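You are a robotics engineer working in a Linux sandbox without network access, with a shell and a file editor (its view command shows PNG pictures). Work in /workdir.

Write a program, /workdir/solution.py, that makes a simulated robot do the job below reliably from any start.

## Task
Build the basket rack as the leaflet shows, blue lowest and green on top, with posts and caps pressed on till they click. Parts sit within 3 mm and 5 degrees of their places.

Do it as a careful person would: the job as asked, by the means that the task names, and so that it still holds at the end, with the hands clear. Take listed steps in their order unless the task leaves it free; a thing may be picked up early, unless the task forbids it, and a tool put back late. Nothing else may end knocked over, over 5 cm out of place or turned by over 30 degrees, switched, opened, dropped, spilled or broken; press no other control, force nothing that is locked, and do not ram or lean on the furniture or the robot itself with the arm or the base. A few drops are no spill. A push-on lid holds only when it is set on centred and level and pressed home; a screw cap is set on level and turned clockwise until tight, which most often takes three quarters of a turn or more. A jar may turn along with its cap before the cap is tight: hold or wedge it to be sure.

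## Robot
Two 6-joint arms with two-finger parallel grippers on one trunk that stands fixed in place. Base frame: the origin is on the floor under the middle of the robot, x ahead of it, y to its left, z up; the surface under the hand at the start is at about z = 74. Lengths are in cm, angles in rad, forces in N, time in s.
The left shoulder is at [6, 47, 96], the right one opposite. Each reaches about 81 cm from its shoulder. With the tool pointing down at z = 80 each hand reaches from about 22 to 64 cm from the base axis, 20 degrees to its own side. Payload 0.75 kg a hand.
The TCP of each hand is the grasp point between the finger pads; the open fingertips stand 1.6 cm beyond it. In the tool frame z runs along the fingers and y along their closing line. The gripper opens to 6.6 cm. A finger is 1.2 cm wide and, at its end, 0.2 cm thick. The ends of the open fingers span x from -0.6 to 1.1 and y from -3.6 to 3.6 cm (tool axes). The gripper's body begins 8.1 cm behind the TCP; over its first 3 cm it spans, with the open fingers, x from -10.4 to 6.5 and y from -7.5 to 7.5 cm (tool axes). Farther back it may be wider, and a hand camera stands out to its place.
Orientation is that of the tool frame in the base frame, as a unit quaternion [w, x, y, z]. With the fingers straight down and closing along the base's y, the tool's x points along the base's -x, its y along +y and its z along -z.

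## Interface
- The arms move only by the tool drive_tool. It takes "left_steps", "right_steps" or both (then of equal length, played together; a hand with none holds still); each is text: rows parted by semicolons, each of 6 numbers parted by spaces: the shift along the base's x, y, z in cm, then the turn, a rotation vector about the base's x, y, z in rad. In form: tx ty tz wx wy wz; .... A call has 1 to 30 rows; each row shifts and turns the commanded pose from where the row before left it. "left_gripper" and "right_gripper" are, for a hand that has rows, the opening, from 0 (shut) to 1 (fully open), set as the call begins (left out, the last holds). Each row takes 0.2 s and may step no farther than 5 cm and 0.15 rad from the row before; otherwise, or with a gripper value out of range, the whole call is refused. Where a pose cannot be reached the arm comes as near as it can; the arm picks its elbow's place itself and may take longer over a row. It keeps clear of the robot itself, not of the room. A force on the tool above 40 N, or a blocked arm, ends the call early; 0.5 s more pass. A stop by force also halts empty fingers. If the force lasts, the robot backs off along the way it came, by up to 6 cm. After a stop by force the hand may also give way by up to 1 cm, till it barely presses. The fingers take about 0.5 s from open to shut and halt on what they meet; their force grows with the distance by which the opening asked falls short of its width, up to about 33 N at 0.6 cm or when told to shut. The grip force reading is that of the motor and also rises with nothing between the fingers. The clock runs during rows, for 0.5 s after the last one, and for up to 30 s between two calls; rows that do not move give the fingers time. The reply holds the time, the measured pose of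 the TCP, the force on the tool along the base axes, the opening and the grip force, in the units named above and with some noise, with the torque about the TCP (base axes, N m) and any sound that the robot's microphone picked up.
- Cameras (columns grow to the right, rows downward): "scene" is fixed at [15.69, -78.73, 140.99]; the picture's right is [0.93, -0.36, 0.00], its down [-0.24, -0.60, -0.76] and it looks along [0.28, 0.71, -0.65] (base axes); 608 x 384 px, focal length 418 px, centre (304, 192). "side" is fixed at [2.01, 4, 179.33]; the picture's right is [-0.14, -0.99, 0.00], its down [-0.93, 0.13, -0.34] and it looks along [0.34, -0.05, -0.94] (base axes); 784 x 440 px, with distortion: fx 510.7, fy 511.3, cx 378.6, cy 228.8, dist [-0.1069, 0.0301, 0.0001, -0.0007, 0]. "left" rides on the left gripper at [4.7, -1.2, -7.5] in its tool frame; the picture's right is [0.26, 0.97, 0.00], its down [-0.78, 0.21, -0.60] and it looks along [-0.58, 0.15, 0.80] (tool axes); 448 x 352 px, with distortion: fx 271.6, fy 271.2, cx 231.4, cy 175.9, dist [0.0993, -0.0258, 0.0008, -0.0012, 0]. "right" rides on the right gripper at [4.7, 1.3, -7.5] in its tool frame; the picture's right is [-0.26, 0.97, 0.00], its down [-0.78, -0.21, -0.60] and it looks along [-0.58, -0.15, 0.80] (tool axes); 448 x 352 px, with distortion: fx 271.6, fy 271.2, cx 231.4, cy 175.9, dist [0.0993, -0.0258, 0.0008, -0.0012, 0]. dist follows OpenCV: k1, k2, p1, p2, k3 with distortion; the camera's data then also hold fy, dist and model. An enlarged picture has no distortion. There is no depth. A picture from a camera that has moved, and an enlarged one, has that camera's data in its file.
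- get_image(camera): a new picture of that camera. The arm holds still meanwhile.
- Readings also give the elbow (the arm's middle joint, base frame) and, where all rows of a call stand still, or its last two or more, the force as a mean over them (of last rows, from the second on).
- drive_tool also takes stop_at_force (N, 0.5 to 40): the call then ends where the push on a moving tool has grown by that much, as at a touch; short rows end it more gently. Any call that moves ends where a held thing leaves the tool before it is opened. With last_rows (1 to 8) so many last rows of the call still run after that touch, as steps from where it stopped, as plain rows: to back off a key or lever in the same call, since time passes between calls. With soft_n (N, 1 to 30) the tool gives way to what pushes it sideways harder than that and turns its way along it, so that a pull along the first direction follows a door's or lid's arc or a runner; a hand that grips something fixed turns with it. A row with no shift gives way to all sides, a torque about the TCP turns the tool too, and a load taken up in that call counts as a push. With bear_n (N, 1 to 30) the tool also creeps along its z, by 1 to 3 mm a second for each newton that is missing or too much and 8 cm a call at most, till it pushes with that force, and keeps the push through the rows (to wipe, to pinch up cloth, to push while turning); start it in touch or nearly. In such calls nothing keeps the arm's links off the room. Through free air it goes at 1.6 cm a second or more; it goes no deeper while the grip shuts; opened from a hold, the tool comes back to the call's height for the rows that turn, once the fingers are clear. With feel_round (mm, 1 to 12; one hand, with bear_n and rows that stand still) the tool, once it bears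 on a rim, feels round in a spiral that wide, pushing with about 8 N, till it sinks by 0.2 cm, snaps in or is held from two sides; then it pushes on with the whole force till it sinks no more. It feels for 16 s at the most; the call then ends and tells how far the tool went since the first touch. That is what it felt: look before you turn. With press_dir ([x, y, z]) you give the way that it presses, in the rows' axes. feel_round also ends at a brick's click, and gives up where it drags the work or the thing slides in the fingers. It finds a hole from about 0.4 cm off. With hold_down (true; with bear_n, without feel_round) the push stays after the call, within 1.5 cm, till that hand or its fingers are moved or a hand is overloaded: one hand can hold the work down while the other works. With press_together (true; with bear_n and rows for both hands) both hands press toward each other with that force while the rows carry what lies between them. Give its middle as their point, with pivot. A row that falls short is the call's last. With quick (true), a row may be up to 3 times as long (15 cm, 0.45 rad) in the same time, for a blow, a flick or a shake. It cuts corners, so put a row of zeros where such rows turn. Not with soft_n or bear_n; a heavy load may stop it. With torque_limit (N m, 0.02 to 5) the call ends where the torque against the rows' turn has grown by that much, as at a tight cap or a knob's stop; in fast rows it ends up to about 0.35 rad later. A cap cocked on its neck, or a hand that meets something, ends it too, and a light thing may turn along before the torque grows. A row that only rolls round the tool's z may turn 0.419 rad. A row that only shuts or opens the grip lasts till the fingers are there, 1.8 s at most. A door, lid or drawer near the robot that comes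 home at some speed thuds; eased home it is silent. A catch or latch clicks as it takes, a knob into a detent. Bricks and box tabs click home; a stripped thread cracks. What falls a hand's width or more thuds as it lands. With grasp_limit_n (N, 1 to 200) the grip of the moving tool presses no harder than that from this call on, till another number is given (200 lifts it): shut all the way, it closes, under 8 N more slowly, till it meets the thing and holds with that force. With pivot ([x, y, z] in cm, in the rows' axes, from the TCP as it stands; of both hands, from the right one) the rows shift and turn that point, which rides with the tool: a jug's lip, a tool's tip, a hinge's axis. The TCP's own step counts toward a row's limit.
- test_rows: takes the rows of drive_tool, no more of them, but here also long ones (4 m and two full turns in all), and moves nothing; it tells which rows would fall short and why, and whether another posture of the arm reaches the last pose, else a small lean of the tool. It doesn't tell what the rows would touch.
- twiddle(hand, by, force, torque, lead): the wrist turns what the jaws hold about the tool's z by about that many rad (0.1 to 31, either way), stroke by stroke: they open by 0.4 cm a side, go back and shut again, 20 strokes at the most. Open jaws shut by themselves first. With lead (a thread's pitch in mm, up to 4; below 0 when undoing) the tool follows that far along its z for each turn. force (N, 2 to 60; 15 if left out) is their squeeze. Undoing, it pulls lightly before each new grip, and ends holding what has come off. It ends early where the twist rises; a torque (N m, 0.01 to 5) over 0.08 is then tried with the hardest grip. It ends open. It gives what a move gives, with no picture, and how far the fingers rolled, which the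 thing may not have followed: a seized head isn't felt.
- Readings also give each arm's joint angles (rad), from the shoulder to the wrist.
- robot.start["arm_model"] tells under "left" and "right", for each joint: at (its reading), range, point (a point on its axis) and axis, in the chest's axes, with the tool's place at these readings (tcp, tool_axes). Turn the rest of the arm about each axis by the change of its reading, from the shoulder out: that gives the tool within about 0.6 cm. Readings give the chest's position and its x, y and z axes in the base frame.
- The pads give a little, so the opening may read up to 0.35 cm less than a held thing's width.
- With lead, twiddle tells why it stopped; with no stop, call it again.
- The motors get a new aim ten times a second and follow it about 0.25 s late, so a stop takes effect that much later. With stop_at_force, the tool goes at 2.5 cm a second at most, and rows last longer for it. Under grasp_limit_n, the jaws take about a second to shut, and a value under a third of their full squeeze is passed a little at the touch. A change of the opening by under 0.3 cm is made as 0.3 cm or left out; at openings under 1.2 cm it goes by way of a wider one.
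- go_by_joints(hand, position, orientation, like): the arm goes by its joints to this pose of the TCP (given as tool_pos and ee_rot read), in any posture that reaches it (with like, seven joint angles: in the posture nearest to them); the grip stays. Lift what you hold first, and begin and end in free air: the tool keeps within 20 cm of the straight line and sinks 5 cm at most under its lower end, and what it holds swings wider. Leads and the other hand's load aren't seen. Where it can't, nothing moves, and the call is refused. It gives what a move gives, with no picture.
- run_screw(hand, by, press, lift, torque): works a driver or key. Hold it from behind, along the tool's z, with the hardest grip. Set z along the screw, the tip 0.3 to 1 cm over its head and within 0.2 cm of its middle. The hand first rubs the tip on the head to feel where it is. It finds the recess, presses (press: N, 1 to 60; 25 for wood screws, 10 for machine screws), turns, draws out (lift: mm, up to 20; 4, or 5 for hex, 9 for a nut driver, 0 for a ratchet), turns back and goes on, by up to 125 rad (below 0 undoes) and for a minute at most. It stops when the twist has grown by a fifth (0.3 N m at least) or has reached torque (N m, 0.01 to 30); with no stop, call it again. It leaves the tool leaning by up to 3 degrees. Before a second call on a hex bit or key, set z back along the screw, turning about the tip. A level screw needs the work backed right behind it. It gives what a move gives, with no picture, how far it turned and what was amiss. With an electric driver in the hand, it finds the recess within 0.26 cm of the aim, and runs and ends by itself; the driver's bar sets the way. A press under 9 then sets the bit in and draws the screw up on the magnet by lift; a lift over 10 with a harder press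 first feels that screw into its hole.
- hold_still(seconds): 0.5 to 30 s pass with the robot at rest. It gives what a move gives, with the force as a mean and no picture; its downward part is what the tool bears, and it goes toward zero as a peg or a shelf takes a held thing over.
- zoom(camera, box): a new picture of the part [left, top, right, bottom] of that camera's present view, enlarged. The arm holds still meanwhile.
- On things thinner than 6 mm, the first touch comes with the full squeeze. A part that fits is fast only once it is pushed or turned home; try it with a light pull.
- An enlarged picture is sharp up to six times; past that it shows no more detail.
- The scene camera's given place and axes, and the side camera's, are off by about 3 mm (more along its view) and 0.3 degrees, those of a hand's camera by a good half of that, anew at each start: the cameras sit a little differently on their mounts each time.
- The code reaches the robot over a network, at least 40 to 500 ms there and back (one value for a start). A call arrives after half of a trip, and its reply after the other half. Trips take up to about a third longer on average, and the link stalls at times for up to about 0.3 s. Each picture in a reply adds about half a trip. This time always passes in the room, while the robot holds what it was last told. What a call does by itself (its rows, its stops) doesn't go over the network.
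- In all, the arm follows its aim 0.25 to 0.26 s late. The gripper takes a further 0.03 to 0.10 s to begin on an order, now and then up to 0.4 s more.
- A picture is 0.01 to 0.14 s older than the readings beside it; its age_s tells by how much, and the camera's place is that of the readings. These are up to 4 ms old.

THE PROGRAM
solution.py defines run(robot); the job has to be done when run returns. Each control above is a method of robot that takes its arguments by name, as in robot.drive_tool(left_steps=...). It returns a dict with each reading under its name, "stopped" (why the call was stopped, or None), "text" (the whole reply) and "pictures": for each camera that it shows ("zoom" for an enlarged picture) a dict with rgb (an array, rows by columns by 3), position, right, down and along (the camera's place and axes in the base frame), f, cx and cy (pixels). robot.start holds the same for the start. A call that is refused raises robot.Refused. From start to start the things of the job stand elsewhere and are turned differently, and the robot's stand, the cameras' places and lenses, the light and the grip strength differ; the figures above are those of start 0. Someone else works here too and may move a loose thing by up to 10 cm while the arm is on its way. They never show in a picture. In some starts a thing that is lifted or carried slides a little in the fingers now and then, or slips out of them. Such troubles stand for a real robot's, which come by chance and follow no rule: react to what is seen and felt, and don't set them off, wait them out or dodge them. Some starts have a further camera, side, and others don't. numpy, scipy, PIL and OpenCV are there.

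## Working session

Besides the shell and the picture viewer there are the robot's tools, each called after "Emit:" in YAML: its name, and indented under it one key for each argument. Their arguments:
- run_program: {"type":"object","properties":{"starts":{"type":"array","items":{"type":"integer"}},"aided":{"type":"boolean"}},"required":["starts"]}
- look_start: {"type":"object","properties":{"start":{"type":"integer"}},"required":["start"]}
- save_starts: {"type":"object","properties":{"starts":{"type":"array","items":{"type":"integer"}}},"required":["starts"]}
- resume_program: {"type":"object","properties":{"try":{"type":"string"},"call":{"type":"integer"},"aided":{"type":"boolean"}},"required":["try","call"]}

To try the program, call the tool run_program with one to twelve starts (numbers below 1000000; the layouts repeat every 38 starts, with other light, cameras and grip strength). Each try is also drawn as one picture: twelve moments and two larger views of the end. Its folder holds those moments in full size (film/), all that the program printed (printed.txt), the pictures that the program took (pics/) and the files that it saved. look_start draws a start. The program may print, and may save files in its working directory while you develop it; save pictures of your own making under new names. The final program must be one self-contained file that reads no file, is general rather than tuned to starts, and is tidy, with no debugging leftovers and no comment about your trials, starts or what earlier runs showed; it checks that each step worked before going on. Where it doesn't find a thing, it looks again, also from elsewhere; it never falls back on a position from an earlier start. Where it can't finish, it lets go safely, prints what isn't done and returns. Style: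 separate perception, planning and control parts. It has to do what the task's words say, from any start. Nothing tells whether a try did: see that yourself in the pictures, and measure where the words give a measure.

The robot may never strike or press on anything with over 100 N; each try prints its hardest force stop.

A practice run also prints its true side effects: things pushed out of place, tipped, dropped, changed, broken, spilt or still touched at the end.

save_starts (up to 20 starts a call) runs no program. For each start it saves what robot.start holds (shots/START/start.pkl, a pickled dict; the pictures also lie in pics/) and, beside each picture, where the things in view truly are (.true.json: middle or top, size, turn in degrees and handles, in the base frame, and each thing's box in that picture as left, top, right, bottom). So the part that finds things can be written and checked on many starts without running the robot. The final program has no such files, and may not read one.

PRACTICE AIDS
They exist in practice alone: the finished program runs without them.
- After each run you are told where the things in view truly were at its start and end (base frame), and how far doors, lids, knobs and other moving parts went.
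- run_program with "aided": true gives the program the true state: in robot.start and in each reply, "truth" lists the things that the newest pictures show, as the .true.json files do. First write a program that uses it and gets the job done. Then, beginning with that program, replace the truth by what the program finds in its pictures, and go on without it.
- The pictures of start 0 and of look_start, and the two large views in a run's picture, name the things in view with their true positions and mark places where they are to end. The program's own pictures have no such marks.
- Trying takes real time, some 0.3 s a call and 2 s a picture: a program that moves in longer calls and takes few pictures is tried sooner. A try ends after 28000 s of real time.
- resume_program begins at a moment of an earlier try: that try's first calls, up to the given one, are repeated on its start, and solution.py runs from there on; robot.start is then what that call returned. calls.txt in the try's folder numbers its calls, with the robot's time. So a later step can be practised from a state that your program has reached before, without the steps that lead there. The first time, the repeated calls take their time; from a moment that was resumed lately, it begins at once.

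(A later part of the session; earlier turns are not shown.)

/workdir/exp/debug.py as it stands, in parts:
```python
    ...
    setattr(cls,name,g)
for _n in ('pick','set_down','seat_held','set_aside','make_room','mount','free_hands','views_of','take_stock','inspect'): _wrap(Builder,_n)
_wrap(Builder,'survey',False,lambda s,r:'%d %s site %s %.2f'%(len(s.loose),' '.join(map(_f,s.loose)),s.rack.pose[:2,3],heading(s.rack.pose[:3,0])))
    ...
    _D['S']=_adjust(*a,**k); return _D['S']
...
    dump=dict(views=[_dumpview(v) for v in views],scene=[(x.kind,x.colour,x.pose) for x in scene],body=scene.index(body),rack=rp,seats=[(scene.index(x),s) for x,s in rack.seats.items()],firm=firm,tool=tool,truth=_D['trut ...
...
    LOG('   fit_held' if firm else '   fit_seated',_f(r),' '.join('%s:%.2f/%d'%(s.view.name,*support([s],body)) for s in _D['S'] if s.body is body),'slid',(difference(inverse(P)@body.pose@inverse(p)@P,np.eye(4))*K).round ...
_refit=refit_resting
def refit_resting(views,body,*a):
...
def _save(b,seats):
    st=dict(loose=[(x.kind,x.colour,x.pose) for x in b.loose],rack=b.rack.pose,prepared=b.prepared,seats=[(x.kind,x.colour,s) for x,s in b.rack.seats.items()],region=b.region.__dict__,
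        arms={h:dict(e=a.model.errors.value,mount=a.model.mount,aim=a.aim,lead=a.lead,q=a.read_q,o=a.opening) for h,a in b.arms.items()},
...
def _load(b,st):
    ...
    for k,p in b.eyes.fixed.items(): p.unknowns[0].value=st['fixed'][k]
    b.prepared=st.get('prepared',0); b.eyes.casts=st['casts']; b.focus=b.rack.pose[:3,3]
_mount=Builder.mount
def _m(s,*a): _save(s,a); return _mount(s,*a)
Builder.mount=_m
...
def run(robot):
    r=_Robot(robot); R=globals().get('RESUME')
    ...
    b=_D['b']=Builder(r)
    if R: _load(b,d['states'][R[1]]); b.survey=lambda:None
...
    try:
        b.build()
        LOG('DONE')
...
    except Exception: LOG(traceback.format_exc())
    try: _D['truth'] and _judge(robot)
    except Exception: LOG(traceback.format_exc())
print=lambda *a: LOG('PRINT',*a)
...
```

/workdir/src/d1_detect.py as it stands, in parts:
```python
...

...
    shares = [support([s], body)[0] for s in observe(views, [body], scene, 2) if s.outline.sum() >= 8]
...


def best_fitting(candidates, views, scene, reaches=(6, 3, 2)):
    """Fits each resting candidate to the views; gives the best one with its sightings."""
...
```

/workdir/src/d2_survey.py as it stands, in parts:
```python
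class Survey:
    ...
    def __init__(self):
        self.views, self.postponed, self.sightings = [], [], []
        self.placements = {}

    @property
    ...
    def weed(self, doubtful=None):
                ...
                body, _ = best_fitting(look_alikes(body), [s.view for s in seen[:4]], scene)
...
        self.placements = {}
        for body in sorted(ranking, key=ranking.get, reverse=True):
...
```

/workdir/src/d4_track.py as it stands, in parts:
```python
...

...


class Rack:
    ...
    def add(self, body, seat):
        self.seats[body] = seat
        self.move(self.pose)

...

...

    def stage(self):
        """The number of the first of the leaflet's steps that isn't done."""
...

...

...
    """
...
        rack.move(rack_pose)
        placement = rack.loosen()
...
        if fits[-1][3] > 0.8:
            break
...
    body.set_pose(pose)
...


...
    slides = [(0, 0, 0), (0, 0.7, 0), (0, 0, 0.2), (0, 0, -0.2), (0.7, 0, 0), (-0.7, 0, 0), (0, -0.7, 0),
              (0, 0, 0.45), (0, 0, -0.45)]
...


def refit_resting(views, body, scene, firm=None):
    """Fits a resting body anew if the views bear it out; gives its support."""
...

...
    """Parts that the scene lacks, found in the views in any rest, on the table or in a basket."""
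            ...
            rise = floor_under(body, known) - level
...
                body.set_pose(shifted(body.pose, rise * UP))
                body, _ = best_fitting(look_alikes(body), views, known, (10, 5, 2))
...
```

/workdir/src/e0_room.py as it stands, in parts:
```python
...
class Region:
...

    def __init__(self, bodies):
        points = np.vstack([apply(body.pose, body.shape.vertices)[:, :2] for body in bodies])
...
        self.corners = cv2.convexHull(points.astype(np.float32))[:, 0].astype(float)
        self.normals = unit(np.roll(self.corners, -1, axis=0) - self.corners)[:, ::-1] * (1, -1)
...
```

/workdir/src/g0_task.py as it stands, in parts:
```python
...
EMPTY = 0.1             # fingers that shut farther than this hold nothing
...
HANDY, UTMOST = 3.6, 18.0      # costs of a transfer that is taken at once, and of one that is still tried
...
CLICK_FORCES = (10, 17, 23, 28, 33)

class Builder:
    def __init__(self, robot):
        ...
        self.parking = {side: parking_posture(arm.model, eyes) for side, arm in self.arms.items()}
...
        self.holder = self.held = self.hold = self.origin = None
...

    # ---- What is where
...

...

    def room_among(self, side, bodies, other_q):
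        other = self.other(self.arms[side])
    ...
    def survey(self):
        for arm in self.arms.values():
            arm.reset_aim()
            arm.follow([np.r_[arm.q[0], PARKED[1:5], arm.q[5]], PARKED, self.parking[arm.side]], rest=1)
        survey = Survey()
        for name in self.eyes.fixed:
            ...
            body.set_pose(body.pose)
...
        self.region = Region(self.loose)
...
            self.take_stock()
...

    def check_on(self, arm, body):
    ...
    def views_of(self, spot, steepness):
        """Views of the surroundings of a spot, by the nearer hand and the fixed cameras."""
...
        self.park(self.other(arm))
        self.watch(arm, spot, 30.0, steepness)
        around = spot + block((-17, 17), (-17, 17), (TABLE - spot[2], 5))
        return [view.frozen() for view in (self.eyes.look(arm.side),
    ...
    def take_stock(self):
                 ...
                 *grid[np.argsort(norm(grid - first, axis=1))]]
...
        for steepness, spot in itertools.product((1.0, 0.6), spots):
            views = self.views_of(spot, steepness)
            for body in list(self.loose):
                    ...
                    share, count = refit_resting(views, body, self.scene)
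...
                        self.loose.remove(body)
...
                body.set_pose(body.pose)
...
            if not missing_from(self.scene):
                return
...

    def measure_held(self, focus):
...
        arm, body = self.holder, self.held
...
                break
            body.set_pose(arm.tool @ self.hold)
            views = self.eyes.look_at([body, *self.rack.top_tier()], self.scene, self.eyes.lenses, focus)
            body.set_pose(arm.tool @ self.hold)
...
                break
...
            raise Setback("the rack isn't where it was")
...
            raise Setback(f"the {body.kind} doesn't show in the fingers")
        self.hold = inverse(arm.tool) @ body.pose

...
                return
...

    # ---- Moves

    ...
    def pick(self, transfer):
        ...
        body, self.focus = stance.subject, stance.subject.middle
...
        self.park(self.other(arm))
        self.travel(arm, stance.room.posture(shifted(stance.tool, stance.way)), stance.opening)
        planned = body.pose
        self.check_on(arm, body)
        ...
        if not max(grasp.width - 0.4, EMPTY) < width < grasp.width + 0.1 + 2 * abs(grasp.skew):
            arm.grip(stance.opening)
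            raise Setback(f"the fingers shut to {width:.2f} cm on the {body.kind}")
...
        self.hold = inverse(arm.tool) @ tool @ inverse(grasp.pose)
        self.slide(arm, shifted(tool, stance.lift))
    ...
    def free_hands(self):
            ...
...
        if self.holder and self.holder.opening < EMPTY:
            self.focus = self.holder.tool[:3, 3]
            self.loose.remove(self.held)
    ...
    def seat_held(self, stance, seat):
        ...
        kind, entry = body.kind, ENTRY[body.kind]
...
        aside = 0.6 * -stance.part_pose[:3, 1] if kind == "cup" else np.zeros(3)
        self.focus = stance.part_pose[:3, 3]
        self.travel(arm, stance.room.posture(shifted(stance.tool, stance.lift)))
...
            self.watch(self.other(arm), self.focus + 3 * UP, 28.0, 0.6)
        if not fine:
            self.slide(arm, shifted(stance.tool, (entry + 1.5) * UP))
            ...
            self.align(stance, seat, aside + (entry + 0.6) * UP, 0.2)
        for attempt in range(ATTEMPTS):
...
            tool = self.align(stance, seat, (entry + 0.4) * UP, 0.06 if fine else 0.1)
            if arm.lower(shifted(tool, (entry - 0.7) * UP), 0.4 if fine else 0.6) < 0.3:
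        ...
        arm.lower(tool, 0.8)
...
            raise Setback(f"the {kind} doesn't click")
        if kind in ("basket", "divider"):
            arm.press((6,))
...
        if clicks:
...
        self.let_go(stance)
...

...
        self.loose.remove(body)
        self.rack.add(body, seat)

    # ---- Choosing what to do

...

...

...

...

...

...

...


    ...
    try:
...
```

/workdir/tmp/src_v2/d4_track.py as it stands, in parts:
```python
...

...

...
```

View /workdir/tmp/b.png

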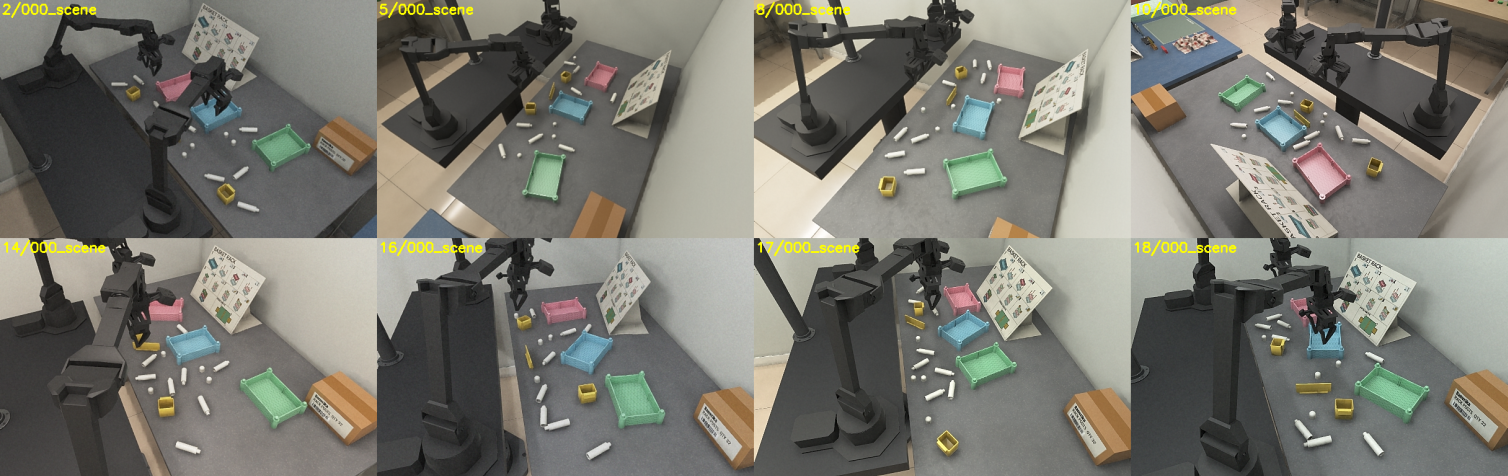

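```bash
cd /workdir && grep -c "raised" src/d0_vision.py; cat > tmp/e2.py <<'EOF'
import sys; sys.path.insert(0,'tools')
from ed import sub
sub('src/e0_room.py',
('''    """The convex stretch of table that the parts were found on; other things may stand beyond it."""
''','''    """The convex stretch of table under the parts and before the arms; other things may stand beyond it."""
'''),
('''        self.corners = cv2.convexHull(points.astype''','''        points = np.vstack([points, *itertools.product((points[:, 0].min() + 6, 55), (-50, 50))])
        self.corners = cv2.convexHull(points.astype'''))
sub('src/d1_detect.py',
('''def best_fitting(''','''def consensus(views, body, scene):
    """The mean support for a body of the views that should show it; none from one view alone."""
    shares = [support([s], body)[0] for s in observe(views, [body], scene, 2) if s.outline.sum() >= 8]
    return np.mean(shares) if len(shares) > 1 else 0.0


def best_fitting('''))
sub('src/d2_survey.py',
(('''            shares = [support([s], body)[0] for s in observe''','''        self.placements = {}
        for body in sorted'''),'''            share = consensus(views, body, scene)
            if share > 0.5:
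                ranking[body] = share - 0.2 * (body.kind == "cap")
'''))
sub('src/d4_track.py',
(('def fit_held(','def refit_resting('),'''def fit_with_rack(views, body, placements, rack, scene, firm=None):
    """Fits a part and the top of the rack together, from the best of some placements of the part.

    Gives the support for each of the two.
    """
    rack_pose, tier, fits = rack.pose, rack.top_tier(), []
    for body.placement in placements:
        rack.move(rack_pose)
        placement = rack.loosen()
        sightings = adjust(slackened(views, firm), [body, *tier], scene, (12, 6, 3, 2))
        fits.append((agreement([s for s in sightings if s.body is body]) - 0.12 * bool(fits), body.pose,
                     placement.pose(), support(sightings, body)[0], support(sightings, tier[0])[0]))
        if fits[-1][3] > 0.8:
            break
    _, pose, fitted, part_share, rack_share = max(fits, key=lambda fit: fit[0])
    body.set_pose(pose)
    rack.move(fitted if rack_share > DOUBTFUL else rack_pose)
    return part_share, rack_share


def held_placements(body, tool):
    """Ways in which a part may sit between the fingers: as it is thought to, then slid or swivelled."""
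    pads = tool @ frame(FINGER_END - 0.8 * UP)
    spread = (0.25, 0.1, 0.25, 0.012, 0.02 if body.kind == "cap" else 0.06, 0.012)
    slides = [(0, 0, 0), (0, 0.7, 0), (0, 0, 0.2), (0, 0, -0.2), (0.7, 0, 0), (-0.7, 0, 0), (0, -0.7, 0),
              (0, 0, 0.45), (0, 0, -0.45)]
    return [Placement.near(pads @ frame((across, 0, along)) @ turn_y(swivel) @ inverse(pads) @ body.pose,
                           spread, pads) for across, along, swivel in slides]


'''),
('''BORNE_OUT = 0.55        # share of an outline that has to show for a body to be there
''','''DOUBTFUL, BORNE_OUT = 0.4, 0.55     # shares of a body's outline that the pictures show
'''),
('''        self.seats[body] = seat
''','''        self.seats[body], body.raised = seat, True
'''))
sub('src/g0_task.py',
('ATTEMPTS = 4','ATTEMPTS = 6'),
('''        self.loose, self.region, self.rack = [], None, None
        self.holder = self.held = self.hold = self.origin = None
        self.focus = None       # where the work is going on
''','''        self.loose, self.region, self.rack = [], None, Rack(np.eye(4))
        self.holder = self.held = self.hold = self.origin = None
        self.focus = np.array([43, 0, TABLE])       # where the work is going on
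        self.prepared = 0                           # the last step for which room has been made
        self.fumbled = []                           # grasps with which the present step has gone wrong
'''),
('''        self.rack = Rack(choose_site(self.region, [body for body in self.loose if body.colour != "blue"]))
''','''        if missing_from(self.loose):
            self.take_stock()
        self.rack.move(choose_site(self.region, [body for body in self.loose if body.colour != "blue"]))
'''),
('''        self.region = Region(self.loose)
''','''        if not self.loose:
            raise Setback("no parts show")
        self.region = Region(self.loose)
'''),
('''        arm = min(self.arms.values(), key=lambda arm: norm(arm.model.shoulder - spot))
        self.park(self.other(arm))
''','''        arm = self.nearer(spot)
        self.park(self.other(arm))
'''),
('''    def room_among(''','''    def nearer(self, point):
        return min(self.arms.values(), key=lambda arm: norm(arm.model.shoulder - point))

    def room_among('''),
('''        for steepness, spot in itertools.product((1.0, 0.6), spots):
''','''        phantoms = []
        for steepness, spot in itertools.product((1.0, 0.6), spots):
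'''),
('if share < 0.4 and count >= 12:','if share < DOUBTFUL and count >= 12:'),
('''            self.loose += find_strays(views, self.scene)
''','''            for body in find_strays(views, self.scene, phantoms):
                both = views[:1] + self.views_of(body.middle, 1.6 - steepness)
                body, sightings = best_fitting(look_alikes(body), slackened(both), self.scene, (8, 4, 2))
                body.set_pose(body.pose)
                real = consensus([s.view for s in sightings], body, self.scene) > BORNE_OUT
                (self.loose if real else phantoms).append(body)
'''),
(('    def measure_held(','    # ---- Moves'),'''    def measure_held(self, focus):
        """Finds how the held part sits in the fingers; if it shows poorly, the other hand looks too."""
        arm, body = self.holder, self.held
        if arm.opening < EMPTY:
            raise Setback(f"the {body.kind} has slipped out")
        for steepness in (None, 0.5, 0.85):
            if steepness and not self.watch(self.other(arm), focus + 3 * UP, 26.0, steepness):
                break
            body.set_pose(arm.tool @ self.hold)
            views = self.eyes.look_at([body, *self.rack.top_tier()], self.scene, self.eyes.lenses, focus)
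            body.set_pose(arm.tool @ self.hold)
            part_share, rack_share = fit_with_rack(views, body, held_placements(body, arm.tool),
                                                   self.rack, self.scene, arm.side)
            if min(part_share, rack_share) > BORNE_OUT:
                break
        if rack_share < DOUBTFUL:
            raise Setback("the rack isn't where it was")
        if part_share < DOUBTFUL:
            raise Setback(f"the {body.kind} doesn't show in the fingers")
        self.hold = inverse(arm.tool) @ body.pose

    def inspect(self, body, seat):
        """Checks by sight that a loose body sits in its seat; a setback if it doesn't."""
        middle = frame(body.shape.middle)
        for steepness in (None, 0.9, 0.6):
            body.set_pose(self.rack.pose @ seat)
            self.focus = body.middle
            if steepness:
                self.watch(self.nearer(body.middle), body.middle, 24.0, steepness)
            views = self.eyes.look_at([body, *self.rack.top_tier()], self.scene, self.eyes.lenses, body.middle)
            free = Placement.near(body.pose, [0.3] * 3 + [0.03] * 3, frame(body.middle))
            shares = fit_with_rack(views, body, [free], self.rack, self.scene)
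            error = difference(body.pose @ middle, self.rack.pose @ seat @ middle)
            if min(shares) > BORNE_OUT and norm(error[:3]) < SEAT_SHIFT and norm(error[3:]) < SEAT_TURN:
                return
        raise Setback(f"the {body.kind} doesn't sit in its seat")

'''),
('''CLICK_FORCES =''','''SEAT_SHIFT, SEAT_TURN = 0.25, math.radians(4.5)     # how far off its seat a part may be
CLICK_FORCES ='''),
('''        self.park(self.other(arm))
        self.travel(arm, stance.room.posture(shifted(stance.tool, stance.way)), stance.opening)
''','''        self.origin = stance
        self.park(self.other(arm))
        self.travel(arm, stance.room.posture(shifted(stance.tool, stance.way)), stance.opening)
'''),
('''        self.holder, self.held, self.origin = arm, body, stance
''','''        self.holder, self.held, body.raised = arm, body, True
'''),
('''        arm.grip(stance.opening)
        self.holder = self.held = None
''','''        arm.grip(stance.opening)
        self.held.raised = False
        self.holder = self.held = None
'''),
('''        if self.holder and self.holder.opening < EMPTY:
''','''        for arm in self.arms.values():
            arm.call("hold_still", seconds=1.0)
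        if self.holder and self.holder.opening < EMPTY:
'''),
('''        if kind not in ("post", "cap"):
            self.watch(self.other(arm), self.focus + 3 * UP, 28.0, 0.6)
''','''        if not clicks or stance.tool[2, 0] < -0.3:      # with the camera underneath, the seat is out of its view
            self.watch(self.other(arm), self.focus + 3 * UP, 28.0, 0.6)
'''),
('''        fine = kind in ("divider", "cup")
''','''        clicks, fine = kind in ("post", "cap"), kind in ("divider", "cup")
'''),
('''        for attempt in range(4):
            clicks = arm.clicks
''','''        for attempt in range(ATTEMPTS):
            heard = arm.clicks
            if attempt == 2:
                self.watch(self.other(arm), self.focus + UP, 22.0, 0.4)
'''),
(('''        if kind in ("post", "cap") and arm.clicks == clicks''','''    def insist('''),'''        if clicks and arm.clicks == heard and not arm.press(CLICK_FORCES):
            raise Setback(f"the {kind} doesn't click")
        if kind in ("basket", "divider"):
            arm.press((6,))
        body.set_pose(self.rack.pose @ seat)
        if clicks:
            self.count_in(body, seat)
        self.let_go(stance)
        if not clicks:
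            self.inspect(body, seat)
            self.count_in(body, seat)

    def count_in(self, body, seat):
        self.loose.remove(body)
        self.rack.add(body, seat)

    # ---- Choosing what to do

    def seats_for(self, body):
        """The number of the step that a loose body is for, and the seats on its side of the rack."""
        vacant = [(stage, seat) for stage, (kind, colour, seats) in enumerate(STEPS)
                  if (kind, colour) == (body.kind, body.colour) for seat in self.rack.vacant(seats)]
        sides = [(self.rack.pose @ seat)[1, 3] > self.rack.pose[1, 3] for _, seat in vacant]
        rank = sum(other.middle[1] < body.middle[1] for other in self.parts(body.kind, body.colour))
        own = [item for item, side in zip(vacant, sides) if side == sorted(sides)[rank]]
        return own[0][0], [seat for stage, seat in own if stage == own[0][0]]

    def grasps(self, kind, skewed=False):
        """The grasps on a kind of part; those like one that has just failed cost more."""
        return [grasp._replace(cost=grasp.cost + sum(norm(grasp.pose[:3, :3] - failed.pose[:3, :3]) < 0.2
                                                     for failed in self.fumbled))
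                for grasp in grasps_of(kind) + far_grasps_of(kind) * skewed]

    def serves(self, body, pose, limit=HANDY - 1):
        """Whether a body could go straight from a pose to its seat when its turn comes."""
        stage, seats = self.seats_for(body)
        if stage == self.rack.stage():
            stage, seats = None, [self.rack.farthest(seats)]
        return bool(plan_transfer(lambda side, _: self.room(side, body, stage), [Body(body.kind, body.colour, pose)],
                                  [self.rack.pose @ seat for seat in seats], limit))

    def set_aside(self, body, anywhere=True, leave=False):
        """Moves a body to a free spot that serves it, or else anywhere; tells whether it could.

        With leave, its present place has to end up free.
        """
        others = [other for other in self.scene if leave or other is not body]
        shoulders = [arm.model.shoulder for arm in self.arms.values()]
        spots = list(free_spots(self.region, self.rack.pose, body, others, shoulders))
        grasps = self.grasps(body.kind, skewed=True)
        fallback = plan_transfer(self.room, [body], sum(spots[:12], []), UTMOST, grasps)
        if fallback is None:
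            return False
        serving = filter(None, ([pose for pose in spot if self.serves(body, pose)] for spot in spots))
        transfers = (plan_transfer(self.room, [body], poses, fallback.cost + 2.5, grasps) for poses in serving)
        transfer = next(filter(None, transfers), fallback if anywhere else None)
        if transfer:
            self.pick(transfer)
            self.set_down(transfer.place)
        return transfer is not None

    def fetch(self, bodies, goal):
        """Picks up one of the bodies in a grasp that suits the goal pose; gives the stance there."""
        def plan(bodies, limit):
            return plan_transfer(self.room, bodies, [goal], limit, self.grasps(bodies[0].kind))

        if not bodies:
            raise Setback("the part is missing")
        for _ in range(5):
            transfer = plan(bodies, HANDY)
            bodies = sorted(bodies, key=lambda body: 0 if transfer else pick_cost(self.room, body, HANDY))
            if transfer is None and self.set_aside(bodies[0], anywhere=False):
                transfer = plan(bodies[:1], UTMOST)
            transfer = transfer or plan(bodies, UTMOST)
            if transfer:
                self.pick(transfer)
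                return transfer.place
            nearest = sorted(self.loose, key=lambda body: (
                body not in bodies, norm(body.middle - bodies[0].middle) - body.shape.radius))
            if not any(self.set_aside(body, leave=True) for body in nearest[:len(bodies) + 4]):
                break
        raise Setback(f"no grasp on the {bodies[0].kind} is in reach")

    def in_the_way(self, body):
        """Whether a body lies where the rack is to stand, or will never again be as easy to reach."""
        stage = self.rack.stage()
        if stage == 0 and body.colour != "blue" and footprint_gap(self.rack.pose, body) < SITE_MARGIN - 0.3:
            return True
        if body.kind == "basket":
            return False
        later = UTMOST
        for k in range(stage, 1 + max(k for k, step in enumerate(STEPS) if step[0] == body.kind)):
            later = pick_cost(functools.partial(self.room, stage=k + 1), body, later)
            if later < HANDY:
                return False
        return pick_cost(self.room, body, later - 0.5) < later - 0.5

    def make_room(self):
        """Clears the way for the next step, and passes parts across while the rack is still low."""
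        pending = list(filter(self.in_the_way, self.loose))
        while moved := next(filter(self.set_aside, pending), None):
            pending.remove(moved)
        if self.rack.stage() == 1:
            for body in self.parts("cap", "white") + self.parts("cup", "yellow"):
                if not self.serves(body, body.pose, HANDY + 1):
                    self.set_aside(body, anywhere=False)
        self.prepared = self.rack.stage()

    def set_base(self):
        self.make_room()
        stance = self.fetch(self.parts("basket", "blue"), self.rack.pose)
        blue = self.held
        self.set_down(stance)
        self.rack.move(blue.pose)
        self.count_in(blue, np.eye(4))

    def mount(self):
        """Puts the next part on the rack; of several seats, the farthest comes first."""
        if self.prepared < self.rack.stage():
            self.make_room()
        kind, colour, seats = STEPS[self.rack.stage()]
        seat = self.rack.farthest(self.rack.vacant(seats))
        bodies = self.parts(kind, colour)
        meant = [body for body in bodies if any(seat is own for own in self.seats_for(body)[1])]
        self.seat_held(self.fetch(meant or bodies, self.rack.pose @ seat), seat)

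'''),
(('    def insist(',''),'''    def insist(self, step):
        """Does a step; after a setback, takes stock and tries again."""
        self.fumbled, self.origin = [], None
        for attempt in range(ATTEMPTS):
            try:
                if attempt:
                    self.free_hands()
                    self.take_stock()
                return step()
            except Setback as setback:
                print(f"Setback: {setback}")
                if self.origin:
                    self.fumbled.append(self.origin.grasp)
        raise Setback("too many setbacks")

    def stand_clear(self):
        """Puts down what is held and parks the arms, as far as that can be done."""
        for step in (self.free_hands, *(functools.partial(self.park, arm) for arm in self.arms.values())):
            try:
                step()
            except Setback as setback:
                print(f"Setback: {setback}")

    def build(self):
        self.survey()
        self.insist(self.set_base)
        while self.rack.stage() < len(STEPS):
            self.insist(self.mount)


def run(robot):
    builder = Builder(robot)
    try:
        builder.build()
        print("The rack is built.")
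    except Setback as setback:
        left = [f"{len(builder.rack.vacant(seats))} x {colour} {kind}" for kind, colour, seats in STEPS
                if builder.rack.vacant(seats)]
        print(f"Given up: {setback}. Not mounted: {', '.join(left)}.")
    finally:
        builder.stand_clear()
'''))
sub('src/d4_track.py',
('''    def stage(self):''','''    def farthest(self, seats):
        return max(seats, key=lambda seat: (self.pose @ seat)[0, 3])

    def stage(self):'''),
('''        self.seats[body], body.raised = seat, True
''','''        self.seats[body] = seat
'''),
('def find_strays(views, scene):','def find_strays(views, scene, phantoms):'),
('''            if abs(rise) < 1 and (body.kind, body.colour) in missing_from(known):
''','''            if (abs(rise) < 1 and (body.kind, body.colour) in missing_from(known)
                    and sum(overlap(body, phantom) for phantom in phantoms) < 2):
'''))
sub('exp/debug.py',
(('_fit_held=fit_held','_refit=refit_resting'),'''_fwr=fit_with_rack
def _dumpview(v): return dict({k:x for k,x in v.__dict__.items() if k not in('placement','screens','rgb')},png=cv2.imencode('.png',v.rgb)[1],screens=[((s.blocks,s.cones,s.domes),p) for s,p in v.screens])
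def fit_with_rack(views,body,placements,rack,scene,firm=None):
    p,rp=body.pose,rack.pose; b=_D['b']; K=[10,10,10,1e3,1e3,1e3]; tool=b.arms[firm].tool if firm else None
    dump=dict(views=[_dumpview(v) for v in views],scene=[(x.kind,x.colour,x.pose) for x in scene],body=scene.index(body),rack=rp,seats=[(scene.index(x),s) for x,s in rack.seats.items()],firm=firm,tool=tool,truth=_D['truth'])
    r=_fwr(views,body,placements,rack,scene,firm); P=tool@frame(FINGER_END-.8*UP) if firm else frame(body.middle)
    if min(r)<0.8 or not firm or _D['n']%3==0: pickle.dump(dump,open('fit%04d.pkl'%_D['n'],'wb'))
    if not firm: p=rack.pose@inverse(rp)@p
    LOG('   fit_held' if firm else '   fit_seated',_f(r),' '.join('%s:%.2f/%d'%(s.view.name,*support([s],body)) for s in _D['S'] if s.body is body),'slid',(difference(inverse(P)@body.pose@inverse(p)@P,np.eye(4))*K).round(1),'rack',(difference(rack.pose,rp)*K).round(1)[[0,1,2,5]]); _draw(_D['S'],'held'); return r
'''),
("'take_stock','press_corner')","'take_stock','inspect')"),
("    b.eyes.casts=st['casts']; b.focus","    b.prepared=st.get('prepared',0); b.eyes.casts=st['casts']; b.focus"),
("rack=b.rack.pose,seats","rack=b.rack.pose,prepared=b.prepared,seats"),
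("    try: b.build(); LOG('DONE')\n    except BaseException as e: LOG(traceback.format_exc()); LOG('FAILED',repr(e))\n",
 "    try:\n        b.build()\n        LOG('DONE')\n    except BaseException as e: isinstance(e,Setback) or LOG(traceback.format_exc()); LOG('FAILED',repr(e))\n    try: b.stand_clear()\n    except Exception: LOG(traceback.format_exc())\n"),
("Builder.mount=_m\n","Builder.mount=_m\n_base=Builder.set_base\ndef _b(s): _save(s,()); LOG('set_base'); return _base(s)\nBuilder.set_base=_b\n"),
("b.survey=b.set_base=lambda:None\n","b.survey=lambda:None\n    if b.rack.seats: b.set_base=lambda:None\n"))
sub('tools/dry.py',
("s.holder=s.held=s.hold=None;","s.holder=s.held=s.hold=None; s.prepared=0; s.fumbled=[];"),
("    def check_on(s,*a,**k): pass\n","    def check_on(s,*a,**k): pass\n    def inspect(s,*a,**k): pass\n"),
("'G' if g else 'L' if k else 'A'","'G' if 'anywhere' in k else 'L' if k else 'A'"),
("    b.survey=b.set_base=lambda:None\n","    b.survey=lambda:None; b.prepared=st.get('prepared',0)\n    if b.rack.seats: b.set_base=lambda:None\n"))
EOF
python tmp/e2.py && python tools/build.py exp/debug.py && python tools/smoke.py && (timeout 560 python tools/dry.py 10 18 0 1 2 3 4 5 6 7 > tmp/d1.txt & timeout 560 python tools/dry.py 12 8 9 11 13 14 15 16 17 19 > tmp/d2.txt; wait; cat tmp/d1.txt tmp/d2.txt | cut -c1-420)
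```

```text
2
[4 0s c0] PRINT Setback: the right arm refused: stub
undefined: set()
10 ok 19s cpu, 291s travel site(36,-2); 0A divider(42,1)>34,-26; 0A cup(34,-3)>33,-19; 0A post(39,-15)>42,32; 0A cap(31,7)>42,22; 1A post(45,11)>56,42; 3G post(52,12)>45,30; post(65,-19) r 5.6(2.7+0.0); 3G post(65,-19)>52,-22
18 FAIL Setback('no grasp on the post is in reach') in insist/mount/fetch 30s cpu, 179s travel site(36,-2); 0A cup(30,8)>38,44; 0A cap(39,-12)>48,-37; 0A cap(37,4)>34,-25; 1A post(32,16)>36,18; 3G post(65,-10)>NO; 3L post(65,-10)>NO; 3L green(60,-30)>44,-36; 3G post(65,-10)>NO; 3L post(65,-10)>NO; 3L green(44,-36)>57,-25; 3G post(65,-10)>NO; 3L post(65,-10)>NO; 3L green(57,-25)>44,-36; 3G post(65,-10)>NO; 3L post(65,
0 ok 9s cpu, 273s travel site(36,3); 0A divider(33,8)>48,47; 0A post(38,1)>38,28; 1A post(29,-13)>52,-48; 1G cup(33,22)>39,41
1 ok 9s cpu, 272s travel site(38,0); 0A divider(31,11)>44,-30; 0A cap(37,-10)>39,23; 1G cap(29,-9)>36,-30; 2A post(35,-18)>48,-40; 3G post(24,27)>46,38
2 ok 9s cpu, 263s travel site(34,-6); 0A divider(32,-12)>45,-31; 0A post(42,-13)>50,-38; 0A post(38,6)>46,34
3 ok 10s cpu, 294s travel site(36,2); 0A divider(34,-0)>48,-42; 0A post(34,11)>40,29; 0A cap(41,4)>44,-24
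4 ok 10s cpu, 280s travel site(34,2); 0A divider(34,12)>48,41; 0A post(44,10)>38,32; 0A post(31,3)>40,47; 0A post(37,-7)>50,-24; 0A cap(41,0)>50,47
5 ok 11s cpu, 272s travel site(34,0); 0A divider(33,7)>44,-38; 0A cup(30,-11)>36,-32; post(68,22) l 5.4(2.7+0.1); 3G post(68,22)>45,31; 3G post(60,-23)>46,-26
6 ok 10s cpu, 289s travel site(36,-2); 0A post(39,1)>48,42; 0A post(39,-14)>38,-24; 0A post(30,-12)>40,-48; 0A cap(42,-8)>50,-37; divider(67,-8) r 6.8(1.0+0.3); 3A divider(67,-8)>48,-46
7 ok 12s cpu, 272s travel site(36,0); 0A post(35,13)>48,44; 0A post(27,4)>46,-36; 1A divider(23,-10)>48,-43; 1G post(26,24)>48,44; 2A post(53,11)>48,44
12 ok 10s cpu, 289s travel site(36,0); 0A divider(31,2)>45,-36; 0A cup(41,-5)>51,-46; 0A cap(42,9)>46,24; 1A post(36,16)>37,20; post(55,-4) r 5.2(2.3+0.1); 1A post(55,-4)>40,-44
8 ok 11s cpu, 270s travel site(38,2); 0A divider(39,6)>45,-30; 0A cap(43,0)>48,-20; 2A post(33,15)>44,28
9 ok 17s cpu, 291s travel site(38,2); post(23,-8) r 3.8(0.9+0.1); 1A post(23,-8)>38,-34; 1G post(24,31)>32,29; 6G divider(25,17)>40,24
11 ok 10s cpu, 266s travel site(36,-3); 0A cup(31,-3)>45,-32; 0A post(40,2)>48,-40; 0A cap(42,-5)>45,-25; 0A cap(44,8)>48,44; 1A divider(37,10)>40,48
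13 ok 13s cpu, 280s travel site(38,0); 0A post(30,-12)>45,-31; 0A post(35,12)>48,42; 0A post(35,-1)>45,-52; 2A divider(23,-2)>48,42
14 ok 12s cpu, 283s travel site(38,0); 0A post(38,-5)>44,-30; 0A post(31,4)>45,30; 0A post(36,13)>51,28; post(62,-4) r 7.2(1.1+0.1); 0A post(62,-4)>48,-37; 0A post(45,-3)>34,-24
15 ok 9s cpu, 248s travel site(36,0); 0A divider(35,-9)>44,-28; 0A post(36,-1)>48,44; 0A cap(28,2)>40,32
16 ok 16s cpu, 255s travel site(36,3); 0A divider(30,-1)>45,-36; 0A post(38,-3)>39,-25; 1G cap(35,-10)>48,-42; post(60,14) l 4.6(1.9+0.1); 3G post(60,14)>44,28
17 ok 13s cpu, 306s travel site(40,0); 0A cap(35,7)>40,28; 1A post(30,-11)>48,-40; 1G cap(28,-2)>46,40; 3G post(26,-18)>46,-40; 3G post(30,27)>45,32; 6G divider(27,9)>42,24
19 ok 12s cpu, 258s travel site(38,0); 0A post(35,-6)>48,-43; 0A cap(31,7)>44,28; 6G divider(30,-12)>40,-24
```

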